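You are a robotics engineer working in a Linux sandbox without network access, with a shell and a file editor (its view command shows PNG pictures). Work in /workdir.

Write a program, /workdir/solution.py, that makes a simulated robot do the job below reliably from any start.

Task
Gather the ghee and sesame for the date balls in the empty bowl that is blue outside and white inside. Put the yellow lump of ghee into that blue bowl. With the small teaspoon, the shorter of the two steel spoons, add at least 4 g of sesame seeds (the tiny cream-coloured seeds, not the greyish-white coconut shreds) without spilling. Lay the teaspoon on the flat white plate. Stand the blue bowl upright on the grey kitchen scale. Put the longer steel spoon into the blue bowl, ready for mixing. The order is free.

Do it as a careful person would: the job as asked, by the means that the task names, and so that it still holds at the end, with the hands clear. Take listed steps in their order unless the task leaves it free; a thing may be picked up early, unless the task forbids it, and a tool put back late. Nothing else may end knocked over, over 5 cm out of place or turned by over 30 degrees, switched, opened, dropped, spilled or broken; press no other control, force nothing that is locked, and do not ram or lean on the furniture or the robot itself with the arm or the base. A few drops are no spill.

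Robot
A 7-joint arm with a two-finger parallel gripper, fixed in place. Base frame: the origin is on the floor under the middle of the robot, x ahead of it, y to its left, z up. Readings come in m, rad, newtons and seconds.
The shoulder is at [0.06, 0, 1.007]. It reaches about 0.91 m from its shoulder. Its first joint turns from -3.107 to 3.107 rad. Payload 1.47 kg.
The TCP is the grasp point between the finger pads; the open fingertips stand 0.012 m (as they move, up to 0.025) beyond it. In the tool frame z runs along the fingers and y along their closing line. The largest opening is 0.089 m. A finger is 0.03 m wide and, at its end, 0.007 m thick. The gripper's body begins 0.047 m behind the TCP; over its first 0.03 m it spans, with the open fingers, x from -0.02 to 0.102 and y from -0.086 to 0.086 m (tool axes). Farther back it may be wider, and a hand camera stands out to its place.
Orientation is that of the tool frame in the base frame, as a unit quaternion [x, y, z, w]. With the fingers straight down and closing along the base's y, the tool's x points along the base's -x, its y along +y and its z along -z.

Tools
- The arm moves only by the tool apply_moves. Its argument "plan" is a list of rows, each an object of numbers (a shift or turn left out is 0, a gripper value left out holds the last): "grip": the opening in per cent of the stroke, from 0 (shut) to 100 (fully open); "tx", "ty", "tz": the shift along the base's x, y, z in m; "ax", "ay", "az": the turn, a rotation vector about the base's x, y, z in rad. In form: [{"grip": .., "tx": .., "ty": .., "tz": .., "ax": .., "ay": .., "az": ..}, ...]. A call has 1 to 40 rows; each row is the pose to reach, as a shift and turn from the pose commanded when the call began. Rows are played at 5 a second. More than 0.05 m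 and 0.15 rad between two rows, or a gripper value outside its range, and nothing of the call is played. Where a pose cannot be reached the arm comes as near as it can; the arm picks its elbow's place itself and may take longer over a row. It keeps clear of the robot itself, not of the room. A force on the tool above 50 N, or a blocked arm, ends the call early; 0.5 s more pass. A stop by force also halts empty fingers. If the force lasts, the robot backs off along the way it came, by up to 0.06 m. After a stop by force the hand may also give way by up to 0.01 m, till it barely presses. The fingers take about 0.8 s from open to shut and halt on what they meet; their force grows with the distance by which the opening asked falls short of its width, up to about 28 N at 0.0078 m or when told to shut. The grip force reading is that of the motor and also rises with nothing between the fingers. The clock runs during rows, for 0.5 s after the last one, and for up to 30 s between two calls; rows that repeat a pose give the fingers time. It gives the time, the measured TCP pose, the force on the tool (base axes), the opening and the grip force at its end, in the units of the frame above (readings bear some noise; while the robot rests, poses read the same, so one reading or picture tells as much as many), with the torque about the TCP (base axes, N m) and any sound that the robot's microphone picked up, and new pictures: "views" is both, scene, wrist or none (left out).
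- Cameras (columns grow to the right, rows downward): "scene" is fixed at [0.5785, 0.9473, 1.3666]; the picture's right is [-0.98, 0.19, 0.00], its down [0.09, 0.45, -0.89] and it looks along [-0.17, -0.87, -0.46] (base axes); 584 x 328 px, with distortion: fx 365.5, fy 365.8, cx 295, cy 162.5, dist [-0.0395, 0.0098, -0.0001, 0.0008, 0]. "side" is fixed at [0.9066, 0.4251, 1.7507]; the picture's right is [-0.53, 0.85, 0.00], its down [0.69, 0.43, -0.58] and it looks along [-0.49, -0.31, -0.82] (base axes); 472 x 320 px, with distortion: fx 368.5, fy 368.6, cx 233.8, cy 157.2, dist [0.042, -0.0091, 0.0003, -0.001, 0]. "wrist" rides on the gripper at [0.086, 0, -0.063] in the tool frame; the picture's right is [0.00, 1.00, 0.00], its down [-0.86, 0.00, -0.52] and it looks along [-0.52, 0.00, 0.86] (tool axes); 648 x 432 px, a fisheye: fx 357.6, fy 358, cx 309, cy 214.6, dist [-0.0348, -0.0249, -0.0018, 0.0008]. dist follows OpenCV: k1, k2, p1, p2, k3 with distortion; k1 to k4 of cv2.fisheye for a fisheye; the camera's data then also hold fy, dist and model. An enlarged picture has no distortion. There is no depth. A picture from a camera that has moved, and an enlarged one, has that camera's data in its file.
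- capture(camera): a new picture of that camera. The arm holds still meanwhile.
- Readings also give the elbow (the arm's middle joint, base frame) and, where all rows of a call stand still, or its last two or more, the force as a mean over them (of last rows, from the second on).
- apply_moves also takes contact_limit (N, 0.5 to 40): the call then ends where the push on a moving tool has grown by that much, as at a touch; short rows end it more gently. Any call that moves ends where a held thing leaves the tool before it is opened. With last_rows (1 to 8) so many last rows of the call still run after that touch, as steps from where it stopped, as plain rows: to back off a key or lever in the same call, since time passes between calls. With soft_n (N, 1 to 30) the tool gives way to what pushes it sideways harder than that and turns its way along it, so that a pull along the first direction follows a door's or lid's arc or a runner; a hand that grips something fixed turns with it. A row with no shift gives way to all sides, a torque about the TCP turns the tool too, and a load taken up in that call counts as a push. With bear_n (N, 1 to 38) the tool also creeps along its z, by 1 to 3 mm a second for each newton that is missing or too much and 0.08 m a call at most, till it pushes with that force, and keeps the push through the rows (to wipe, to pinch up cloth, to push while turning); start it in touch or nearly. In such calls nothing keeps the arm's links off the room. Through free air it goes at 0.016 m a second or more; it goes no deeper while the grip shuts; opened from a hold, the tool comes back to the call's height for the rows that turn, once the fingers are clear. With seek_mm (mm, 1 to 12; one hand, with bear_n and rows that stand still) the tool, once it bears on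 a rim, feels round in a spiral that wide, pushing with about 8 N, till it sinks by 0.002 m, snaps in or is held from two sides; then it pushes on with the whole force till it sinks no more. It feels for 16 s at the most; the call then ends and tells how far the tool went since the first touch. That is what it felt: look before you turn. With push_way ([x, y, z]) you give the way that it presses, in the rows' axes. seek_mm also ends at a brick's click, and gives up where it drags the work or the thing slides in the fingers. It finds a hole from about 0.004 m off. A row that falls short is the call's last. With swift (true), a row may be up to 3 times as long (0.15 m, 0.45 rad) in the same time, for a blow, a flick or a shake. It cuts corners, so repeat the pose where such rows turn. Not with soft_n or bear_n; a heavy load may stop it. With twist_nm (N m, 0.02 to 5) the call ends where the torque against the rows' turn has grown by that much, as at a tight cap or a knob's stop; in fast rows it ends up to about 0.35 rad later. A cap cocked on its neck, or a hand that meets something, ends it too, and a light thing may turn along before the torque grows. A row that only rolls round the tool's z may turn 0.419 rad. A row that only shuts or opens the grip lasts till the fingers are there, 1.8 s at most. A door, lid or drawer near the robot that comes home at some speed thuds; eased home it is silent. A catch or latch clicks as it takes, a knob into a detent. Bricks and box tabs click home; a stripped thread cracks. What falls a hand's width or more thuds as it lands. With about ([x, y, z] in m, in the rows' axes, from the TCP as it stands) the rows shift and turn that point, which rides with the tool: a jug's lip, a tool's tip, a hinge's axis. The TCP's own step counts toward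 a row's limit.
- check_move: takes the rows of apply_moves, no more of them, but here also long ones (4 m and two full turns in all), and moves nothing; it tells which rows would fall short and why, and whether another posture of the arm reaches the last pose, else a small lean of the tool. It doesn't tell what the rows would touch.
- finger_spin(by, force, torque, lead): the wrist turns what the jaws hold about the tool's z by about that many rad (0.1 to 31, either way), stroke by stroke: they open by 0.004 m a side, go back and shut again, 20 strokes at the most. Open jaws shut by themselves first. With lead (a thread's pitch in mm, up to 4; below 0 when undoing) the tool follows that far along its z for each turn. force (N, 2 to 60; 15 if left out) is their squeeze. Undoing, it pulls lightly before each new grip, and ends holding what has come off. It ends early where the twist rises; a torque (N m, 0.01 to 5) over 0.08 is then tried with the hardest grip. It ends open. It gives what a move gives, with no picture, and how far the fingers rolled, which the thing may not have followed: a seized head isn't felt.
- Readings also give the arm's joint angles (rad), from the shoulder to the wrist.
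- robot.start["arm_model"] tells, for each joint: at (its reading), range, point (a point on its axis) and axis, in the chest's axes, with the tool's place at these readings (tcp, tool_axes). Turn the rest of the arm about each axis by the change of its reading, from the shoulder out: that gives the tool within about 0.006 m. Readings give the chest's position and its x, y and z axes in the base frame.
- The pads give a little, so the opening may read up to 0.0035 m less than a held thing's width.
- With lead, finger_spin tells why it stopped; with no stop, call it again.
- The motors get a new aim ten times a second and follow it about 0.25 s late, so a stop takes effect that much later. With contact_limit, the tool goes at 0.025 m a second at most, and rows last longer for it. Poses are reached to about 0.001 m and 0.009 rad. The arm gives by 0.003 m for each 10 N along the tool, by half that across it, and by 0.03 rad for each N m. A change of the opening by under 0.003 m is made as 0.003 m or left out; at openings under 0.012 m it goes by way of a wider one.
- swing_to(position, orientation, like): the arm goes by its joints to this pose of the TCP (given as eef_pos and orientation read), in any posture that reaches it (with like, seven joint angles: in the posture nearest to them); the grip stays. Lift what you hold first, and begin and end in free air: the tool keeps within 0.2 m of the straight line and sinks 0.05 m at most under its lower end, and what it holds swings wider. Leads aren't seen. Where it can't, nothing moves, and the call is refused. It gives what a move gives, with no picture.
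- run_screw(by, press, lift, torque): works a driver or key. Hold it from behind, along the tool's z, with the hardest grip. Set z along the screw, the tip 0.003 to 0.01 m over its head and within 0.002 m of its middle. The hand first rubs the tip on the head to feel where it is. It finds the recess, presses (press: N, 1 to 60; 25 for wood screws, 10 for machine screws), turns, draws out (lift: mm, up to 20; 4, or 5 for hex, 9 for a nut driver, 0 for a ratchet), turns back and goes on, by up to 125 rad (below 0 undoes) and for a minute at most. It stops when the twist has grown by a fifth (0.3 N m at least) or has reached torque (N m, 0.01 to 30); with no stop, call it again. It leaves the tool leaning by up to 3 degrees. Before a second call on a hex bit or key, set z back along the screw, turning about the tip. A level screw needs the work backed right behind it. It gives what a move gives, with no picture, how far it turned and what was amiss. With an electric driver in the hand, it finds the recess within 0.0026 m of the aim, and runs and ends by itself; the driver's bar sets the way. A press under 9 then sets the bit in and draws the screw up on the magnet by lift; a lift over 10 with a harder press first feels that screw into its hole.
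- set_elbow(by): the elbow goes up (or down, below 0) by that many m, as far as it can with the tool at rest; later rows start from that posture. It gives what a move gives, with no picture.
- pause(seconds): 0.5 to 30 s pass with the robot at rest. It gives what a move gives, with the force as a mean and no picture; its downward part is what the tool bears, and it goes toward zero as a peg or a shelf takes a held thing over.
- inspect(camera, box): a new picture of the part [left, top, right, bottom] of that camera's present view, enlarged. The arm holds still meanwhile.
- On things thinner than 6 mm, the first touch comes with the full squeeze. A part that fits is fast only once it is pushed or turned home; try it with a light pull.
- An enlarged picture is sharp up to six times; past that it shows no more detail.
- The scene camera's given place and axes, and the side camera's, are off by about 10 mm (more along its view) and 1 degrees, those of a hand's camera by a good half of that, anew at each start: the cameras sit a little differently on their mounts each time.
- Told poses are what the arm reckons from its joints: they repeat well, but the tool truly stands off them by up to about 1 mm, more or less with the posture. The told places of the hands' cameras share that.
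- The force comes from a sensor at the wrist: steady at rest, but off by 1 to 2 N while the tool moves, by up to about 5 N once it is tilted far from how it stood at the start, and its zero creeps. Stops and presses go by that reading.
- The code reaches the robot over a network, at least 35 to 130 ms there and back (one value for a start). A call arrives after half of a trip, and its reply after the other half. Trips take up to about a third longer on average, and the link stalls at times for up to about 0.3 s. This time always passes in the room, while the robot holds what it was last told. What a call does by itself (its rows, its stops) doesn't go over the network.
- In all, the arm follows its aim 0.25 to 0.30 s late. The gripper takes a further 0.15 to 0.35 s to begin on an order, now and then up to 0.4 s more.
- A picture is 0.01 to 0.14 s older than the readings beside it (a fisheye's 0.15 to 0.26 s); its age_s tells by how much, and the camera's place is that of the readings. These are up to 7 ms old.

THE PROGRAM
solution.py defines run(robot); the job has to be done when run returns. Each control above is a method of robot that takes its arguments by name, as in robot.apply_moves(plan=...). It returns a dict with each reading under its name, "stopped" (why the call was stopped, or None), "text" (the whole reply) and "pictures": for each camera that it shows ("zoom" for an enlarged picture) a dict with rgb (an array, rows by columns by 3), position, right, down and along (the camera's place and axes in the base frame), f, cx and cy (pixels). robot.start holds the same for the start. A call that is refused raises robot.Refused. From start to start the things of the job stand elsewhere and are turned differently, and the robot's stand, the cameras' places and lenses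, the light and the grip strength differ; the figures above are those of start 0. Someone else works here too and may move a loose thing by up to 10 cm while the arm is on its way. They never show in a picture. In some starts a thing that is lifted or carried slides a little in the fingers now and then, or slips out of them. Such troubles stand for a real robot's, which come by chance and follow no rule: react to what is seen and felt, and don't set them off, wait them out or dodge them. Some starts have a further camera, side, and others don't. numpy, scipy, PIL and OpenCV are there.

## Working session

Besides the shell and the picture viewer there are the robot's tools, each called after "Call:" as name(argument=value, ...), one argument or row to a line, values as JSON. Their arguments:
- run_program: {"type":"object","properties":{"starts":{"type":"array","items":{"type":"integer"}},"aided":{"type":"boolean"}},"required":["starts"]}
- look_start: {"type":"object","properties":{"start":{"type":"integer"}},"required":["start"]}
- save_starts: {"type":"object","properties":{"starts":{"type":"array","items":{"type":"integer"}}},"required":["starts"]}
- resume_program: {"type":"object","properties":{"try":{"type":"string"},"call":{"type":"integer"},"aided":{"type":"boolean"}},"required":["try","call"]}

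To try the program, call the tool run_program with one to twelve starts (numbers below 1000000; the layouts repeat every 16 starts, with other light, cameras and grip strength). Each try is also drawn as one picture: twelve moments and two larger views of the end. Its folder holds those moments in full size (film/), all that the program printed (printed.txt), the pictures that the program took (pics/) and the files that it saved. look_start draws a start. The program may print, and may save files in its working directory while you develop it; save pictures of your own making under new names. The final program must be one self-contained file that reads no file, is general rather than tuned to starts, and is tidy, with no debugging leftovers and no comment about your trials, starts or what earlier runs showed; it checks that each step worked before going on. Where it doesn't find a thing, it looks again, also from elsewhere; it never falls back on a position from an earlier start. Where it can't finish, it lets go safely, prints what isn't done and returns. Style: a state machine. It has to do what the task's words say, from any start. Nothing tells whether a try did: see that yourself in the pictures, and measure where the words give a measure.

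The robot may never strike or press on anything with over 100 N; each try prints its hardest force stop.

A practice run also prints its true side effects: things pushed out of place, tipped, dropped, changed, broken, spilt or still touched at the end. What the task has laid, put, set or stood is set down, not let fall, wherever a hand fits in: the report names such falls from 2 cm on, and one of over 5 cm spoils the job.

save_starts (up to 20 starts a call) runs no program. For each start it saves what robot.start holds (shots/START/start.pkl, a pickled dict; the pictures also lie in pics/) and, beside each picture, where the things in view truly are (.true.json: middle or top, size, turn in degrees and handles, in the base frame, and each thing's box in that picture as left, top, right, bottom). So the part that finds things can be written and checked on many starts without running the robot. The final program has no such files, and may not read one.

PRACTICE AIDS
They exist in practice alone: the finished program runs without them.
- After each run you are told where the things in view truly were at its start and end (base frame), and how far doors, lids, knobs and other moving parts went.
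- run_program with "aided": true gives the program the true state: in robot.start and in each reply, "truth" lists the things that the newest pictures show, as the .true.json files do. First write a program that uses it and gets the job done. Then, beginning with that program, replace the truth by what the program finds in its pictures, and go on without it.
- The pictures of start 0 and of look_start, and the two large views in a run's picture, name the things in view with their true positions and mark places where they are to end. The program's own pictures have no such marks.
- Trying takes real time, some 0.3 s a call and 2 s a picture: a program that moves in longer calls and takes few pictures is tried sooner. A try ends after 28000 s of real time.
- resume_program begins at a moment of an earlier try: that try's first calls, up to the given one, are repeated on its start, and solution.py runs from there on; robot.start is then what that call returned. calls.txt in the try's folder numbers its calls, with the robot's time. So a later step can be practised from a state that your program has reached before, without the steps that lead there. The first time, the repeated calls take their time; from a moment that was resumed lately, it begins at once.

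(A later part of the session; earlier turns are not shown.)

View /workdir/v/all_side.jpg

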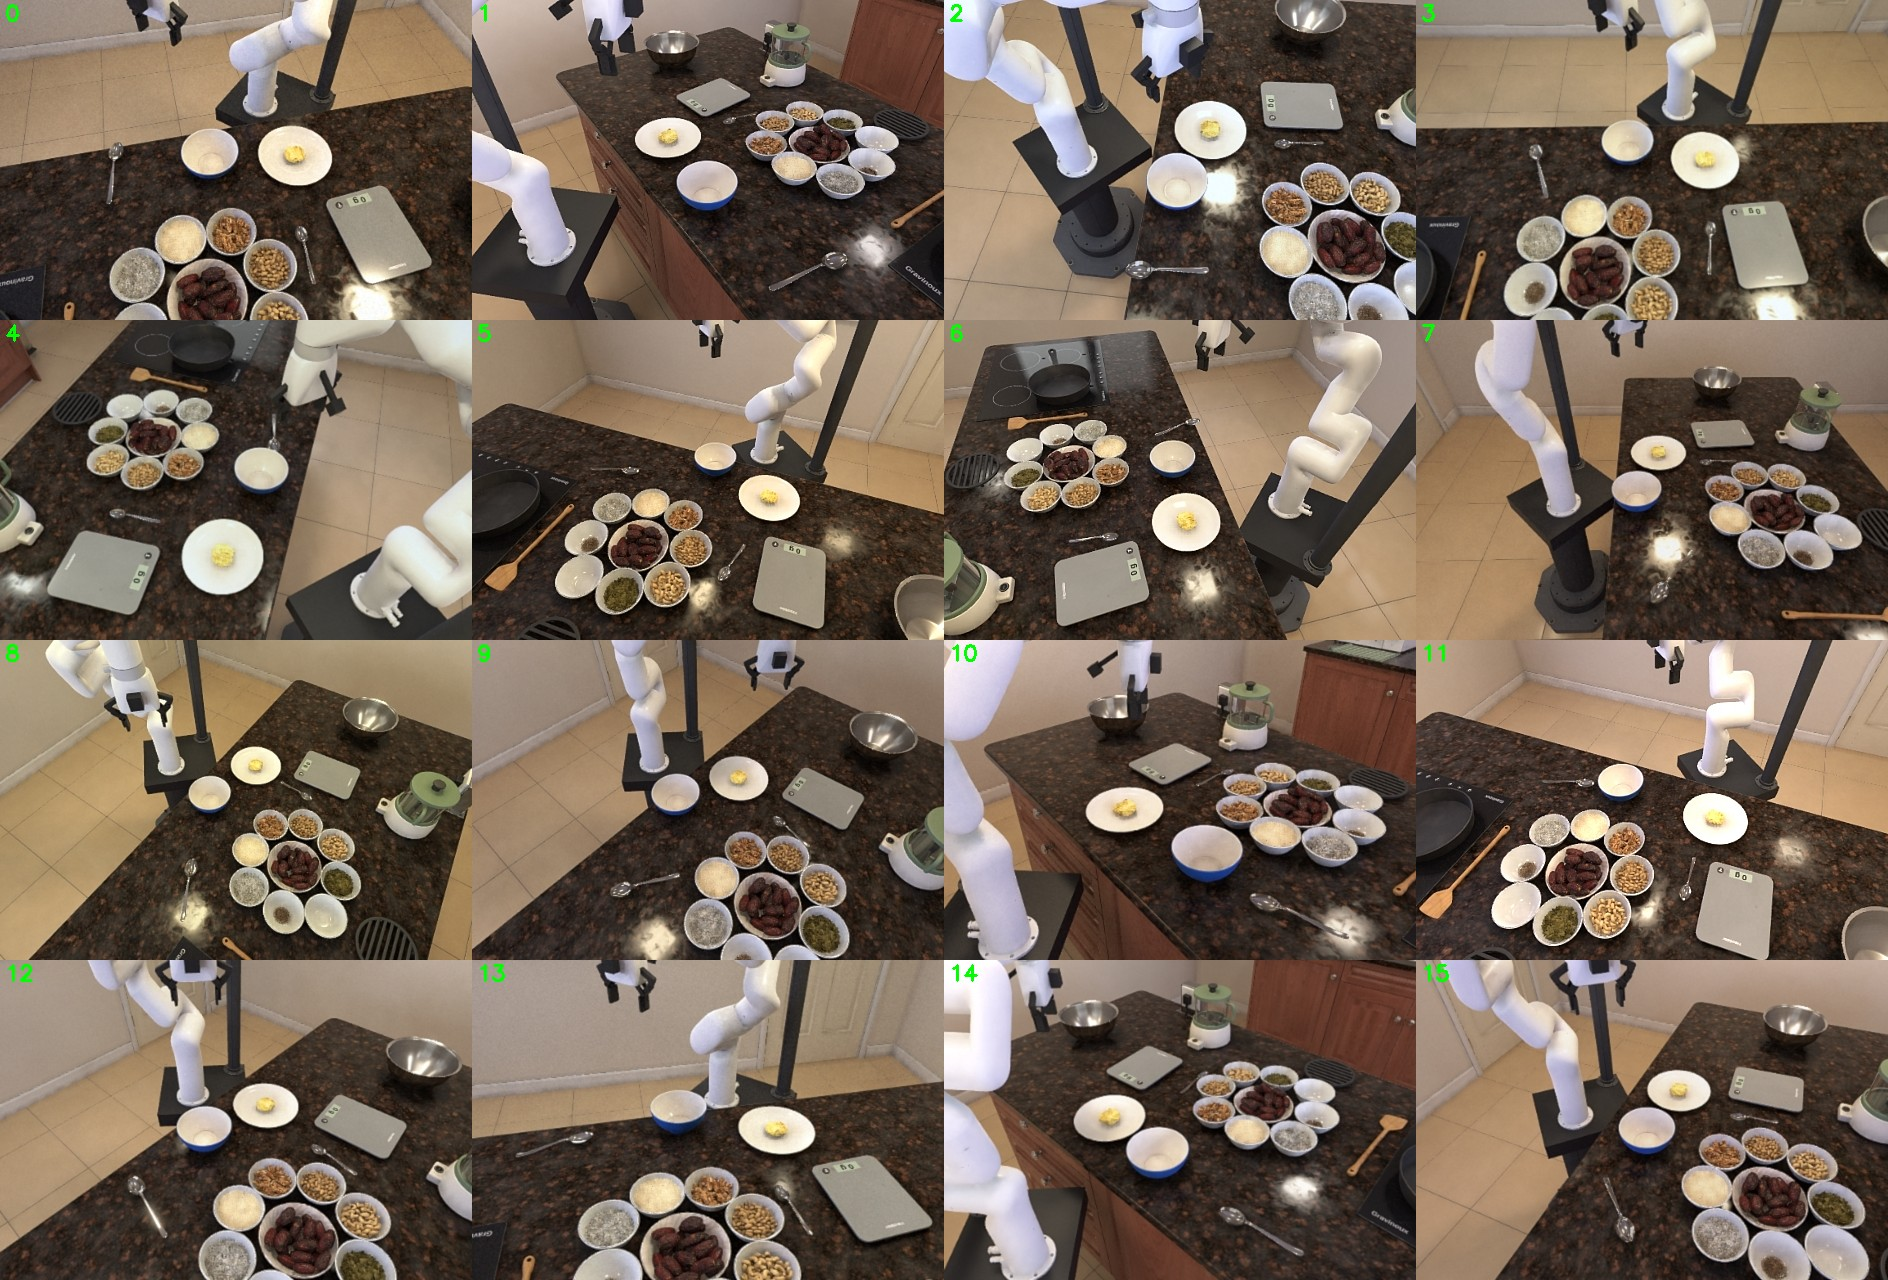

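View /workdir/v/all_scene.jpg

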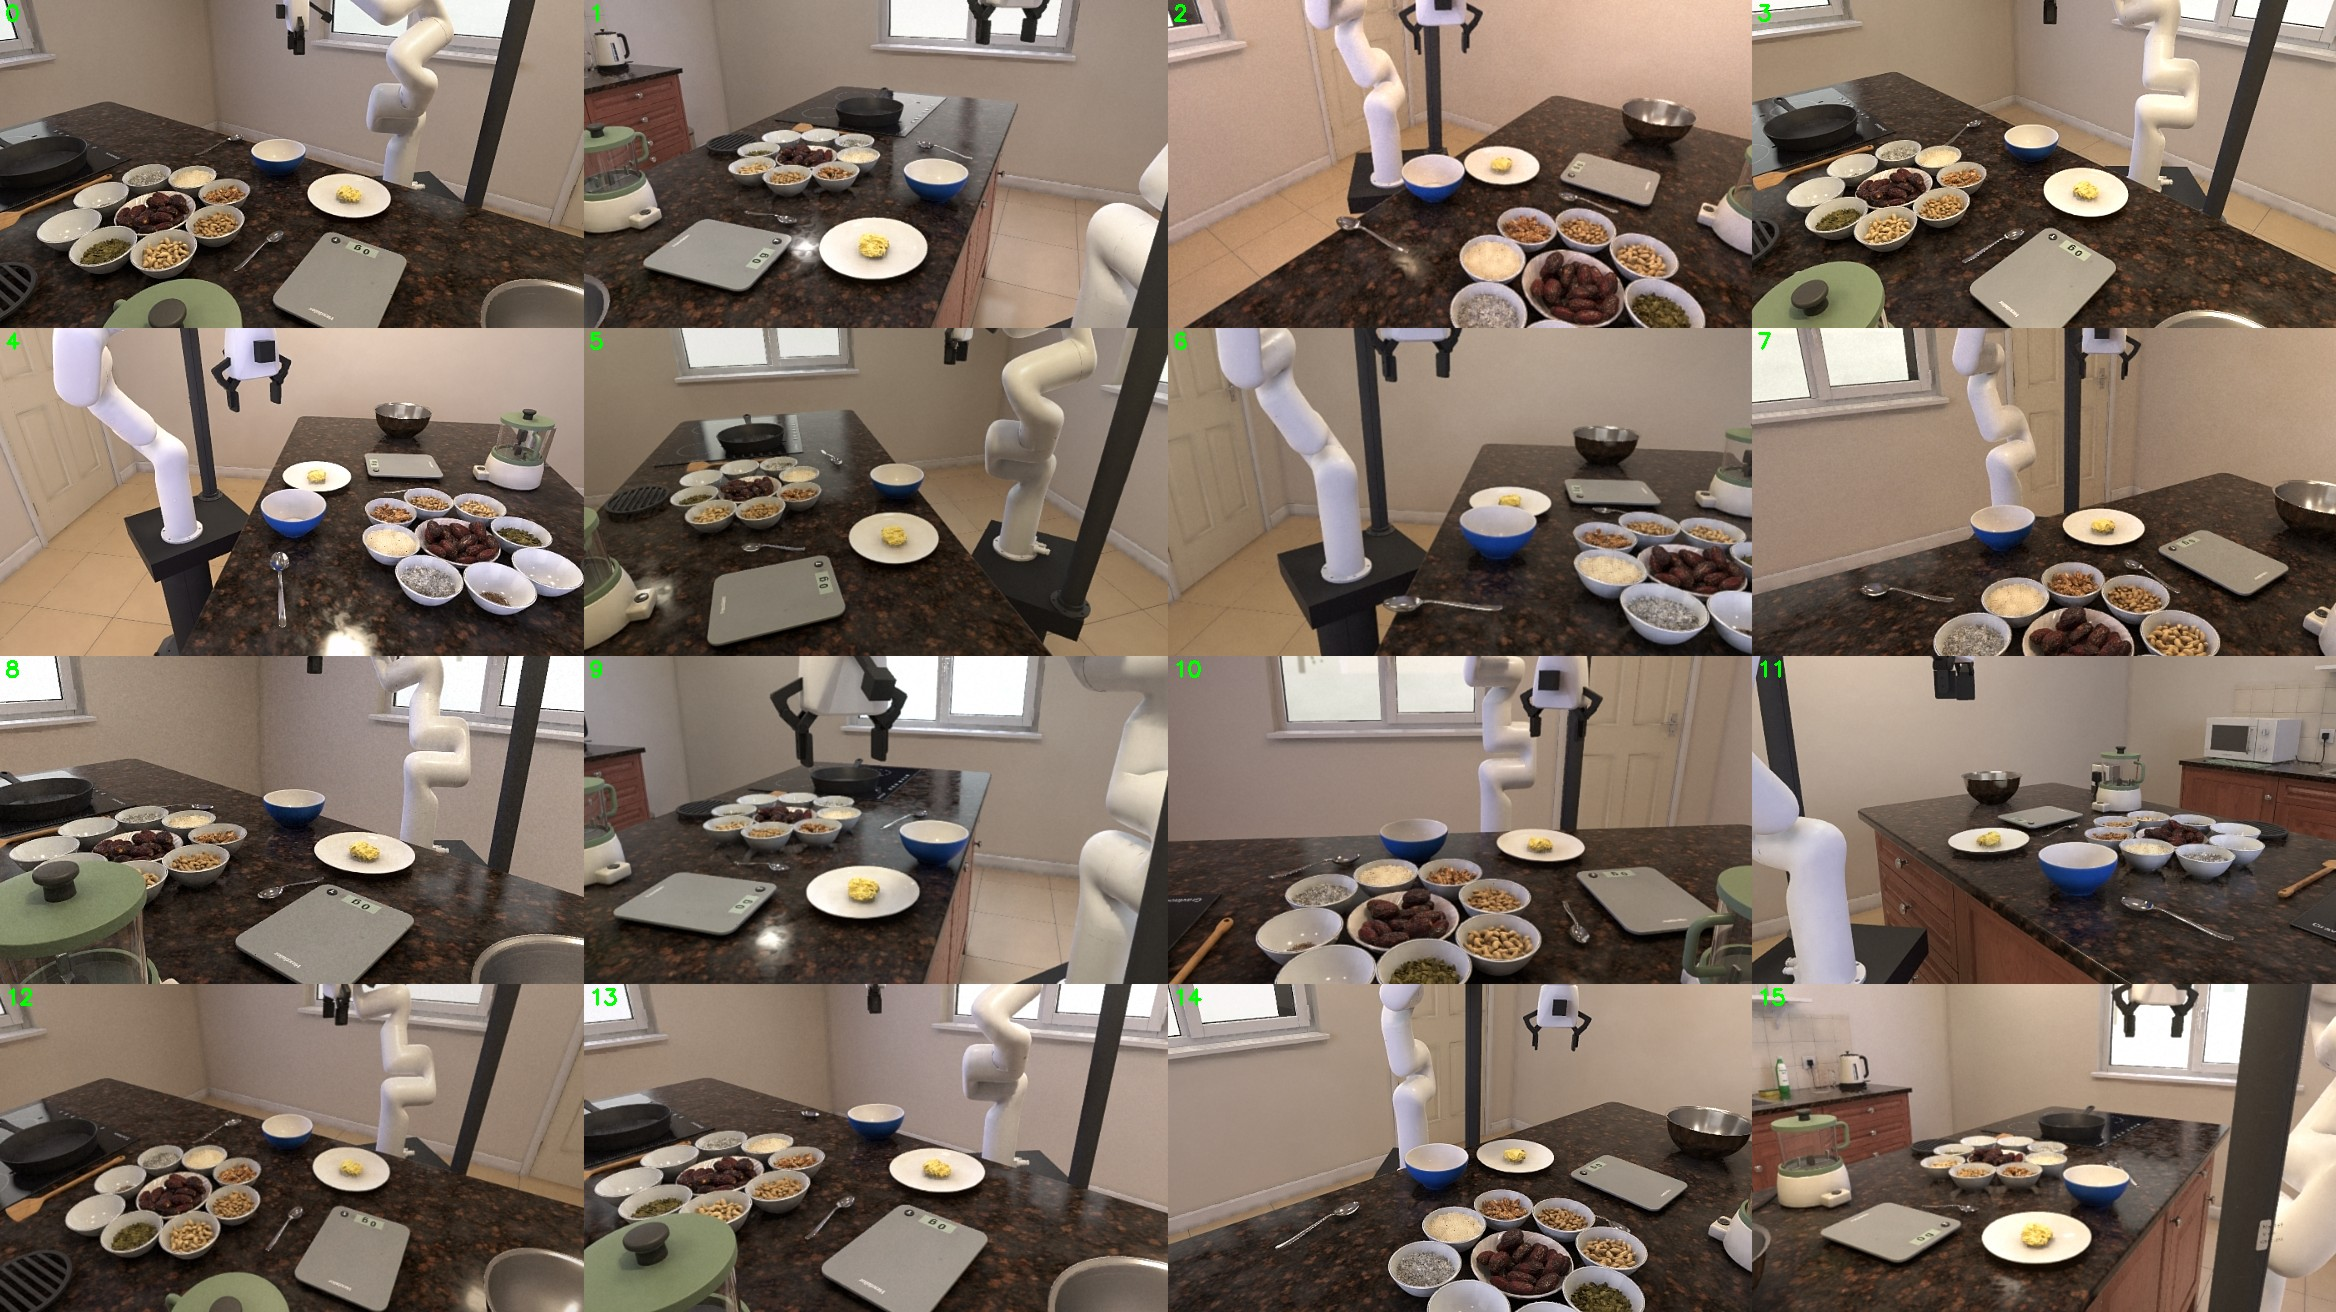

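```bash
mkdir -p /workdir/dev; cd /workdir/dev; cat > lib0.py <<'E'
import math, pickle
import numpy as np
import cv2
from scipy.spatial.transform import Rotation as Rot

UP = np.array([0., 0., 1.])
def unit(v):
    v = np.asarray(v, float); return v / np.linalg.norm(v)
def heading(a): return np.array([math.cos(a), math.sin(a), 0.])
def turn(axis, a): return Rot.from_rotvec(unit(axis) * a).as_matrix()
def tool(yaw, pitch=0., roll=0.):
    """camera looks toward yaw; pitch>0 leans fingertips toward yaw"""
    f = heading(yaw); y = np.cross(UP, f)
    R = np.column_stack([-f, y, -UP])
    return turn(f, roll) @ turn(y, -pitch) @ R

class Arm:
    def __init__(s, robot):
        s.r = robot; s.last = robot.start; s.n = 0; s.log=[]
    @property
    def p(s): return np.array(s.last['eef_pos'], float)
    @property
    def R(s): return Rot.from_quat(s.last['orientation']).as_matrix()
    def note(s, tag):
        l = s.last
        print(tag, 't', l['time_s'], 'p', l['eef_pos'], 'F', l['ft_force'], 'M', l['moment'], 'gap', l['finger_gap'], 'gf', l['grip_force'], 'q', l['joint angles'], 'stop', l['stopped'])
    def follow(s, poses, grip=None, **kw):
        for i in range(0, len(poses), 40):
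            p0, R0 = s.p, s.R
            rows = []
            for p, R in poses[i:i+40]:
                d = p - p0; w = Rot.from_matrix(R @ R0.T).as_rotvec()
                row = dict(tx=d[0], ty=d[1], tz=d[2], ax=w[0], ay=w[1], az=w[2])
                if grip is not None: row['grip'] = grip
                rows.append({k: float(v) for k, v in row.items()})
            s.last = s.r.apply_moves(plan=rows, **kw)
            if s.last['stopped']: break
        return s.last
    def move(s, p, R=None, step=0.04, astep=0.12, grip=None, **kw):
        p = np.array(p, float); p0, R0 = s.p, s.R
        R = R0 if R is None else R
        w = Rot.from_matrix(R @ R0.T).as_rotvec()
        n = max(1, math.ceil(max(np.linalg.norm(p-p0)/step, np.linalg.norm(w)/astep)))
        return s.follow([(p0+(p-p0)*k/n, Rot.from_rotvec(w*k/n).as_matrix() @ R0) for k in range(1, n+1)], grip, **kw)
    def grip(s, g):
        s.last = s.r.apply_moves(plan=[{'grip': float(g)}]); return s.last
    def save(s, name, rep):
        pickle.dump(rep, open(name + '.pkl', 'wb'))
    def shot(s, name, cam='wrist'):
        rep = s.r.capture(camera=cam); s.save(name, rep); return rep
    def zoom(s, name, box, cam='wrist'):
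        rep = s.r.inspect(camera=cam, box=[int(b) for b in box]); s.save(name, rep); return rep

def project(pic, P):
    P = np.atleast_2d(P) - pic['position']
    x, y, z = P @ pic['right'], P @ pic['down'], P @ pic['along']
    k = pic.get('dist'); f = pic['f']; fy = pic.get('fy', f)
    if pic.get('model') == 'fisheye':
        r = np.hypot(x, y) + 1e-12; t = np.arctan2(r, z); t2 = t*t
        s = t*(1+t2*(k[0]+t2*(k[1]+t2*(k[2]+t2*k[3]))))/r
        a, b = x*s, y*s
    else:
        a, b = x/z, y/z
        if k is not None:
            r2 = a*a+b*b; g = 1+r2*(k[0]+r2*(k[1]+r2*k[4]))
            a, b = a*g+2*k[2]*a*b+k[3]*(r2+2*a*a), b*g+k[2]*(r2+2*b*b)+2*k[3]*a*b
    return np.column_stack([pic['cx']+f*a, pic['cy']+fy*b])
def truth(rep):
    t = rep['truth']
    t = t['things'] if isinstance(t, dict) else t
    return {x['name']: x for x in t}
def zoom_at(A, name, P, half, cam='wrist', pic=None):
    if pic is None: pic = A.shot(name+'_full', cam)['pictures'][cam]
    u, v = project(pic, P)[0]
    h, w = pic['rgb'].shape[:2]
    return A.zoom(name, [max(0,u-half*1.5), max(0,v-half), min(w,u+half*1.5), min(h,v+half)], cam)
E
cat > e1.py <<'E'
def run(robot):
    A = Arm(robot)
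    print(robot.start.keys()); T = truth(robot.start); print(T.keys())
    def look(name, tgt, dist, yaw, pitch, half):
        R = tool(yaw, pitch)
        along = R @ np.array([-0.52, 0, 0.854])
        cam = np.array(tgt) - along*dist
        A.move(cam - R @ np.array([0.086, 0, -0.063]), R); A.note(name)
        r = zoom_at(A, name, tgt, half)
        return r
    r = look('sesame', T['sesame bowl']['centre'], 0.33, 0.2, 0.0, 70)
    print(r['text']); print({k:(v if k!='rgb' else v.shape) for k,v in r['pictures']['zoom'].items()}); print(r.keys()); print(r.get('truth'))
    look('bowl', T['cereal bowl']['centre'], 0.35, 0.2, -0.3, 100)
    look('ghee', T['ghee lump']['centre'], 0.28, 0.8, -0.3, 50)
    look('tea', T['teaspoon']['centre'], 0.28, 0.8, -0.1, 90)
    look('tea2', T['teaspoon']['centre'], 0.25, 0.0, 0.2, 80)
    look('scale', T['kitchen scale pan']['top'], 0.33, 0.9, -0.1, 140)
    A.move([0.4,0.1,1.2], tool(0.2))
    look('spoon', T['spoon']['centre'], 0.3, -0.9, 0.0, 90)
    print(robot.check_move(plan=[dict(tx=0.5)]))
    A.grip(0); A.note('shut'); A.shot('shut')
E
cat lib0.py e1.py > ../solution.py
```

```text
(no output)
```

Call:
run_program(
  starts=[0],
  aided=true,
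)

```text
start 0: the program ran to its end; ended at 23 s after 25 calls; force stops 0; side effects: none; picture: runs/002_start0/film.png
truly, at the start (base frame, m): ghee lump middle [0.319, 0.248, 0.919]; cereal bowl middle [0.461, 0.067, 0.934], turned 84.0 degrees; teaspoon middle [0.549, 0.397, 0.907], turned -139.0 degrees; sesame bowl middle [0.688, 0.143, 0.925], turned -45.0 degrees; side plate middle [0.318, 0.248, 0.91], turned -45.0 degrees; kitchen scale pan top [0.425, 0.526, 0.918], turned -41.0 degrees; spoon middle [0.622, -0.14, 0.909], turned -145.0 degrees
truly, at the end (base frame, m): ghee lump middle [0.319, 0.248, 0.919]; cereal bowl middle [0.461, 0.067, 0.934], turned 84.0 degrees; teaspoon middle [0.549, 0.397, 0.907], turned -139.0 degrees; sesame bowl middle [0.688, 0.143, 0.925], turned -45.0 degrees; side plate middle [0.318, 0.248, 0.91], turned -45.0 degrees; kitchen scale pan top [0.425, 0.526, 0.918], turned -41.0 degrees; spoon middle [0.622, -0.14, 0.909], turned -145.0 degrees; walnut piece middle [0.617, 0.192, 0.927], turned -21.0 degrees; walnut half middle [0.597, 0.201, 0.93], turned -54.0 degrees; walnut piece middle [0.628, 0.195, 0.926], turned -44.0 degrees; walnut piece middle [0.578, 0.205, 0.93], turned -34.0 degrees; walnut piece middle [0.635, 0.203, 0.929], turned -34.0 degrees; walnut half middle [0.62, 0.21, 0.932], turned -54.0 degrees; walnut piece middle [0.582, 0.21, 0.926], turned -42.0 degrees; walnut piece middle [0.646, 0.209, 0.935], turned -64.0 degrees; walnut half middle [0.596, 0.219, 0.933], turned -46.0 degrees
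truly, parts that move: kitchen scale tare button slides from 0 (shut) to 2 (open) mm: -0 at the start, -0 to -0 on the way, -0 at the end; pulse key slides from 0 (shut) to 2 (open) mm: -0 at the start, -0 to -0 on the way, -0 at the end
, 'centre': [0.319, 0.248, 0.919], 'corners': [[0.347, 0.251, 0.923], [0.312, 0.275, 0.917], [0.287, 0.249, 0.916], [0.323, 0.22, 0.917]], 'top_z': 0.938}, {'name': 'cereal bowl', 'centre': [0.461, 0.067, 0.934], 'size': [0.15, 0.148, 0.068], 'yaw': 84.0, 'tilt': 0, 'foot_top_z': [0.9, 0.968]}, {'name': 'teaspoon', 'centre': [0.549, 0.397, 0.907], 'size': [0.14, 0.029, 0.014], 'yaw': -139.0, 'tilt': 0, 'foot_top_z': [0.9, 0.914], 'handles': [[0.564, 0.41, 0.907]]}, {'name': 'sesame bowl', 'centre': [0.688, 0.143, 0.925], 'size': [0.115, 0.114, 0.049], 'yaw': -45.0, 'tilt': 0, 'foot_top_z': [0.9, 0.949]}, {'name': 'side plate', 'centre': [0.318, 0.248, 0.91], 'size': [0.2, 0.197, 0.02], 'yaw': -45.0, 'tilt': 0, 'foot_top_z': [0.9, 0.92]}, {'name': 'kitchen scale pan', 'top': [0.425, 0.526, 0.918], 'size': [0.146, 0.14], 'yaw': -41.0}, {'name': 'spoon', 'centre': [0.622, -0.14, 0.909], 'size': [0.189, 0.039, 0.018], 'yaw': -145.0, 'tilt': 0, 'foot_top_z': [0.9, 0.918], 'handles': [[0.644, -0.125, 0.908]]}, {'name': 'walnut piece', 'centre': [0.617, 0.192, 0.927], 'size': [0.018, 0.024, 0.009], 'yaw': -21.0, 'tilt': 60, 'foot_top_z': [0.914, 0.94]}, {'name': 'walnut half', 'centre': [0.597, 0.201, 0.93], 'size': [0.028, 0.038, 0.011], 'yaw': -54.0, 'tilt': 31, 'foot_top_z': [0.915, 0.945]}, {'name': 'walnut piece', 'centre': [0.628, 0.195, 0.926], 'size': [0.019, 0.015, 0.008], 'yaw': -44.0, 'tilt': 53, 'foot_top_z': [0.915, 0.936]}, {'name': 'walnut piece', 'centre': [0.578, 0.205, 0.93], 'size': [0.022, 0.013, 0.008], 'yaw': -34.0, 'tilt':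 37, 'foot_top_z': [0.92, 0.939]}, {'name': 'walnut piece', 'centre': [0.635, 0.203, 0.929], 'size': [0.016, 0.014, 0.007], 'yaw': -34.0, 'tilt': 52, 'foot_top_z': [0.919, 0.939]}, {'name': 'walnut half', 'centre': [0.62, 0.21, 0.932], 'size': [0.03, 0.028, 0.012], 'yaw': -54.0, 'tilt': 30, 'foot_top_z': [0.919, 0.946]}, {'name': 'walnut piece', 'centre': [0.582, 0.21, 0.926], 'size': [0.02, 0.014, 0.008], 'yaw': -42.0, 'tilt': 40, 'foot_top_z': [0.917, 0.936]}, {'name': 'walnut piece', 'centre': [0.646, 0.209, 0.935], 'size': [0.018, 0.018, 0.009], 'yaw': -64.0, 'tilt': 38, 'foot_top_z': [0.925, 0.944]}, {'name': 'walnut half', 'centre': [0.596, 0.219, 0.933], 'size': [0.026, 0.037, 0.011], 'yaw': -46.0, 'tilt': 17, 'foot_top_z': [0.921, 0.944]}], 'pictures': {}}
shut t 23.0 p [0.5665, -0.0715, 1.1061] F [-0.4, 0.6, 0.0] M [-0.09, -0.05, 0.0] gap 0.0 gf 22.8 q [-2.595, -1.398, 0.737, 1.353, 1.539, 2.419, 3.061] stop None
```

```bash
cd /workdir; ls runs/002_start0 runs/002_start0/*/; cut -c1-420 runs/002_start0/printed.txt; cat runs/002_start0/calls.txt | cut -c1-200
```

```text
runs/002_start0:
bowl.pkl
bowl_full.pkl
calls.txt
film
film.png
ghee.pkl
ghee_full.pkl
pics
printed.txt
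scale.pkl
scale_full.pkl
sesame.pkl
sesame_full.pkl
shut.pkl
solution.py
spoon.pkl
spoon_full.pkl
tea.pkl
tea2.pkl
tea2_full.pkl
tea_full.pkl

runs/002_start0/film/:
00_0s.png
01_0s.png
02_6s.png
03_6s.png
04_6s.png
05_12s.png
06_12s.png
07_18s.png
08_18s.png
09_18s.png
10_23s.png
11_23s.png

runs/002_start0/pics/:
000_scene.json
000_scene.png
000_side.json
000_side.png
000_wrist.json
000_wrist.png
002_wrist.json
002_wrist.png
003_zoom.json
003_zoom.png
005_wrist.json
005_wrist.png
006_zoom.json
006_zoom.png
009_wrist.json
009_wrist.png
010_zoom.json
010_zoom.png
012_wrist.json
012_wrist.png
013_zoom.json
013_zoom.png
016_wrist.json
016_wrist.png
017_zoom.json
017_zoom.png
019_wrist.json
019_wrist.png
020_zoom.json
020_zoom.png
024_wrist.json
024_wrist.png
025_zoom.json
025_zoom.png
028_wrist.json
028_wrist.png
dict_keys(['stopped', 'text', 'time_s', 'eef_pos', 'orientation', 'ft_force', 'moment', 'finger_gap', 'grip_force', 'joint angles', 'elbow', 'chest position', 'chest axes', 'truth', 'pictures', 'arm_model'])
dict_keys(['ghee lump', 'cereal bowl', 'teaspoon', 'sesame bowl', 'side plate', 'kitchen scale pan', 'spoon'])
sesame t 2.5 p [0.6036, 0.1255, 1.1437] F [-0.2, -0.1, 0.0] M [0.01, -0.05, 0.0] gap 0.0889 gf 0.0 q [-2.225, -0.885, 1.417, 0.965, 1.04, 2.049, 2.71] stop None
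2.94 times; it has an f, cx and cy of its own
{'position': array([0.5199, 0.1082, 1.207 ]), 'right': array([-0.1974,  0.9803,  0.0045]), 'down': array([0.8386, 0.1665, 0.5186]), 'along': array([ 0.5076,  0.1062, -0.855 ]), 'f': 1051.8, 'cx': 330.7, 'cy': 322.7, 'age_s': 0.183, 'rgb': (648, 648, 3)}
dict_keys(['stopped', 'text', '2.94 times; it has an f, cx and cy of its own', 'truth', 'pictures'])
[{'name': 'ghee lump', 'centre': [0.319, 0.248, 0.919], 'corners': [[0.347, 0.251, 0.923], [0.312, 0.275, 0.917], [0.287, 0.249, 0.916], [0.323, 0.22, 0.917]], 'top_z': 0.938}, {'name': 'cereal bowl', 'centre': [0.461, 0.067, 0.934], 'size': [0.15, 0.148, 0.068], 'yaw': 84.0, 'tilt': 0, 'foot_top_z': [0.9, 0.968]}, {'name': 'teaspoon', 'centre': [0.549, 0.397, 0.907], 'size': [0.14, 0.029, 0.014], 'yaw': -139.0, 'til
bowl t 4.3 p [0.4391, 0.0626, 1.1877] F [-0.1, 0.3, 0.0] M [-0.04, 0.0, 0.01] gap 0.0889 gf 0.1 q [-1.932, -0.822, 1.133, 1.248, 0.648, 2.334, 2.384] stop None
ghee t 6.4 p [0.3161, 0.2442, 1.1048] F [0.2, -0.1, 0.1] M [0.01, 0.01, 0.0] gap 0.0889 gf 0.0 q [-1.208, -1.15, 0.963, 1.677, 0.726, 2.25, 2.162] stop None
tea t 9.2 p [0.5196, 0.3679, 1.0895] F [-0.1, 0.1, -0.4] M [-0.03, -0.01, 0.0] gap 0.0889 gf 0.1 q [-1.977, -1.025, 1.445, 0.749, 1.203, 2.129, 2.615] stop None
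tea2 t 12.2 p [0.4857, 0.3906, 1.054] F [0.1, 0.5, -0.2] M [-0.07, 0.01, -0.02] gap 0.0889 gf 0.1 q [-1.574, -1.384, 0.995, 1.396, 1.459, 2.026, 3.053] stop None
scale t 15.2 p [0.3892, 0.4717, 1.1392] F [-0.2, 0.4, 0.1] M [-0.05, -0.02, 0.0] gap 0.0889 gf 0.1 q [-1.955, -0.974, 1.281, 0.368, 1.569, 2.307, 3.007] stop None
spoon t 20.9 p [0.5665, -0.0715, 1.1063] F [0.5, 0.7, 0.1] M [-0.09, 0.07, 0.0] gap 0.0889 gf 0.0 q [-2.597, -1.4, 0.735, 1.349, 1.539, 2.421, 3.06] stop None
{'stopped': None, 'text': 'would fall short: row 1 (row 1: joint 7 at its end (1 is at the shoulder); short by 0.498 m and 0.0 rad; no clear posture reaches the last pose from here)', 'would fall short': 'row 1 (row 1: joint 7 at its end (1 is at the shoulder); short by 0.498 m and 0.0 rad; no clear posture reaches the last pose from here)', 'truth': [{'name': 'ghee lump', 'centre': [0.319, 0.248, 0.919], 'corners': 
shut t 23.0 p [0.5665, -0.0715, 1.1061] F [-0.4, 0.6, 0.0] M [-0.09, -0.05, 0.0] gap 0.0 gf 22.8 q [-2.595, -1.398, 0.737, 1.353, 1.539, 2.419, 3.061] stop None
1 2.5 s apply_moves
2 2.6 s capture
3 2.7 s inspect
4 4.3 s apply_moves
5 4.4 s capture
6 4.5 s inspect
7 6.4 s apply_moves
8 6.5 s capture
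9 6.5 s inspect
10 9.2 s apply_moves
11 9.2 s capture
12 9.3 s inspect
13 12.2 s apply_moves
14 12.2 s capture
15 12.3 s inspect
16 15.2 s apply_moves
17 15.2 s capture
18 15.3 s inspect
19 18.2 s apply_moves
20 20.9 s apply_moves
21 21.0 s capture
22 21.1 s inspect
23 21.2 s check_move
24 23.0 s apply_moves
25 23.1 s capture
```

```bash
cd /workdir; cat > dev/mont.py <<'E'
import sys,cv2,numpy as np
out=sys.argv[1]; cols=int(sys.argv[2]); W=int(sys.argv[3]); fs=sys.argv[4:]
L=[]
for f in fs:
    im=cv2.imread(f); s=W/im.shape[1]
    im=cv2.resize(im,None,fx=s,fy=s,interpolation=cv2.INTER_AREA if s<1 else cv2.INTER_CUBIC)
    im=im[:,:W]
    if im.shape[1]<W: im=np.pad(im,((0,0),(0,W-im.shape[1]),(0,0)))
    p=f.split('/'); t=(p[1].replace('start','s')+' ' if p[0]=='runs' else '')+p[-1][:-4]
    cv2.putText(im,t,(4,14),0,0.45,(0,255,0),1); L.append(im)
rows=[]
for i in range(0,len(L),cols):
    r=L[i:i+cols]; h=max(x.shape[0] for x in r)
    r=[np.pad(x,((0,h-x.shape[0]),(0,0),(0,0))) for x in r]+[np.zeros((h,W,3),np.uint8)]*(cols-len(r))
    rows.append(np.hstack(r))
cv2.imwrite(out,np.vstack(rows),[1,90])
E
P=runs/002_start0/pics; python3 dev/mont.py v/m.jpg 3 648 $P/003_zoom.png $P/006_zoom.png $P/010_zoom.png $P/013_zoom.png $P/017_zoom.png $P/025_zoom.png; python3 dev/mont.py v/m2.jpg 3 648 $P/002_wrist.png $P/005_wrist.png $P/012_wrist.png $P/019_wrist.png $P/020_zoom.png $P/028_wrist.png
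```

```text
(no output)
```

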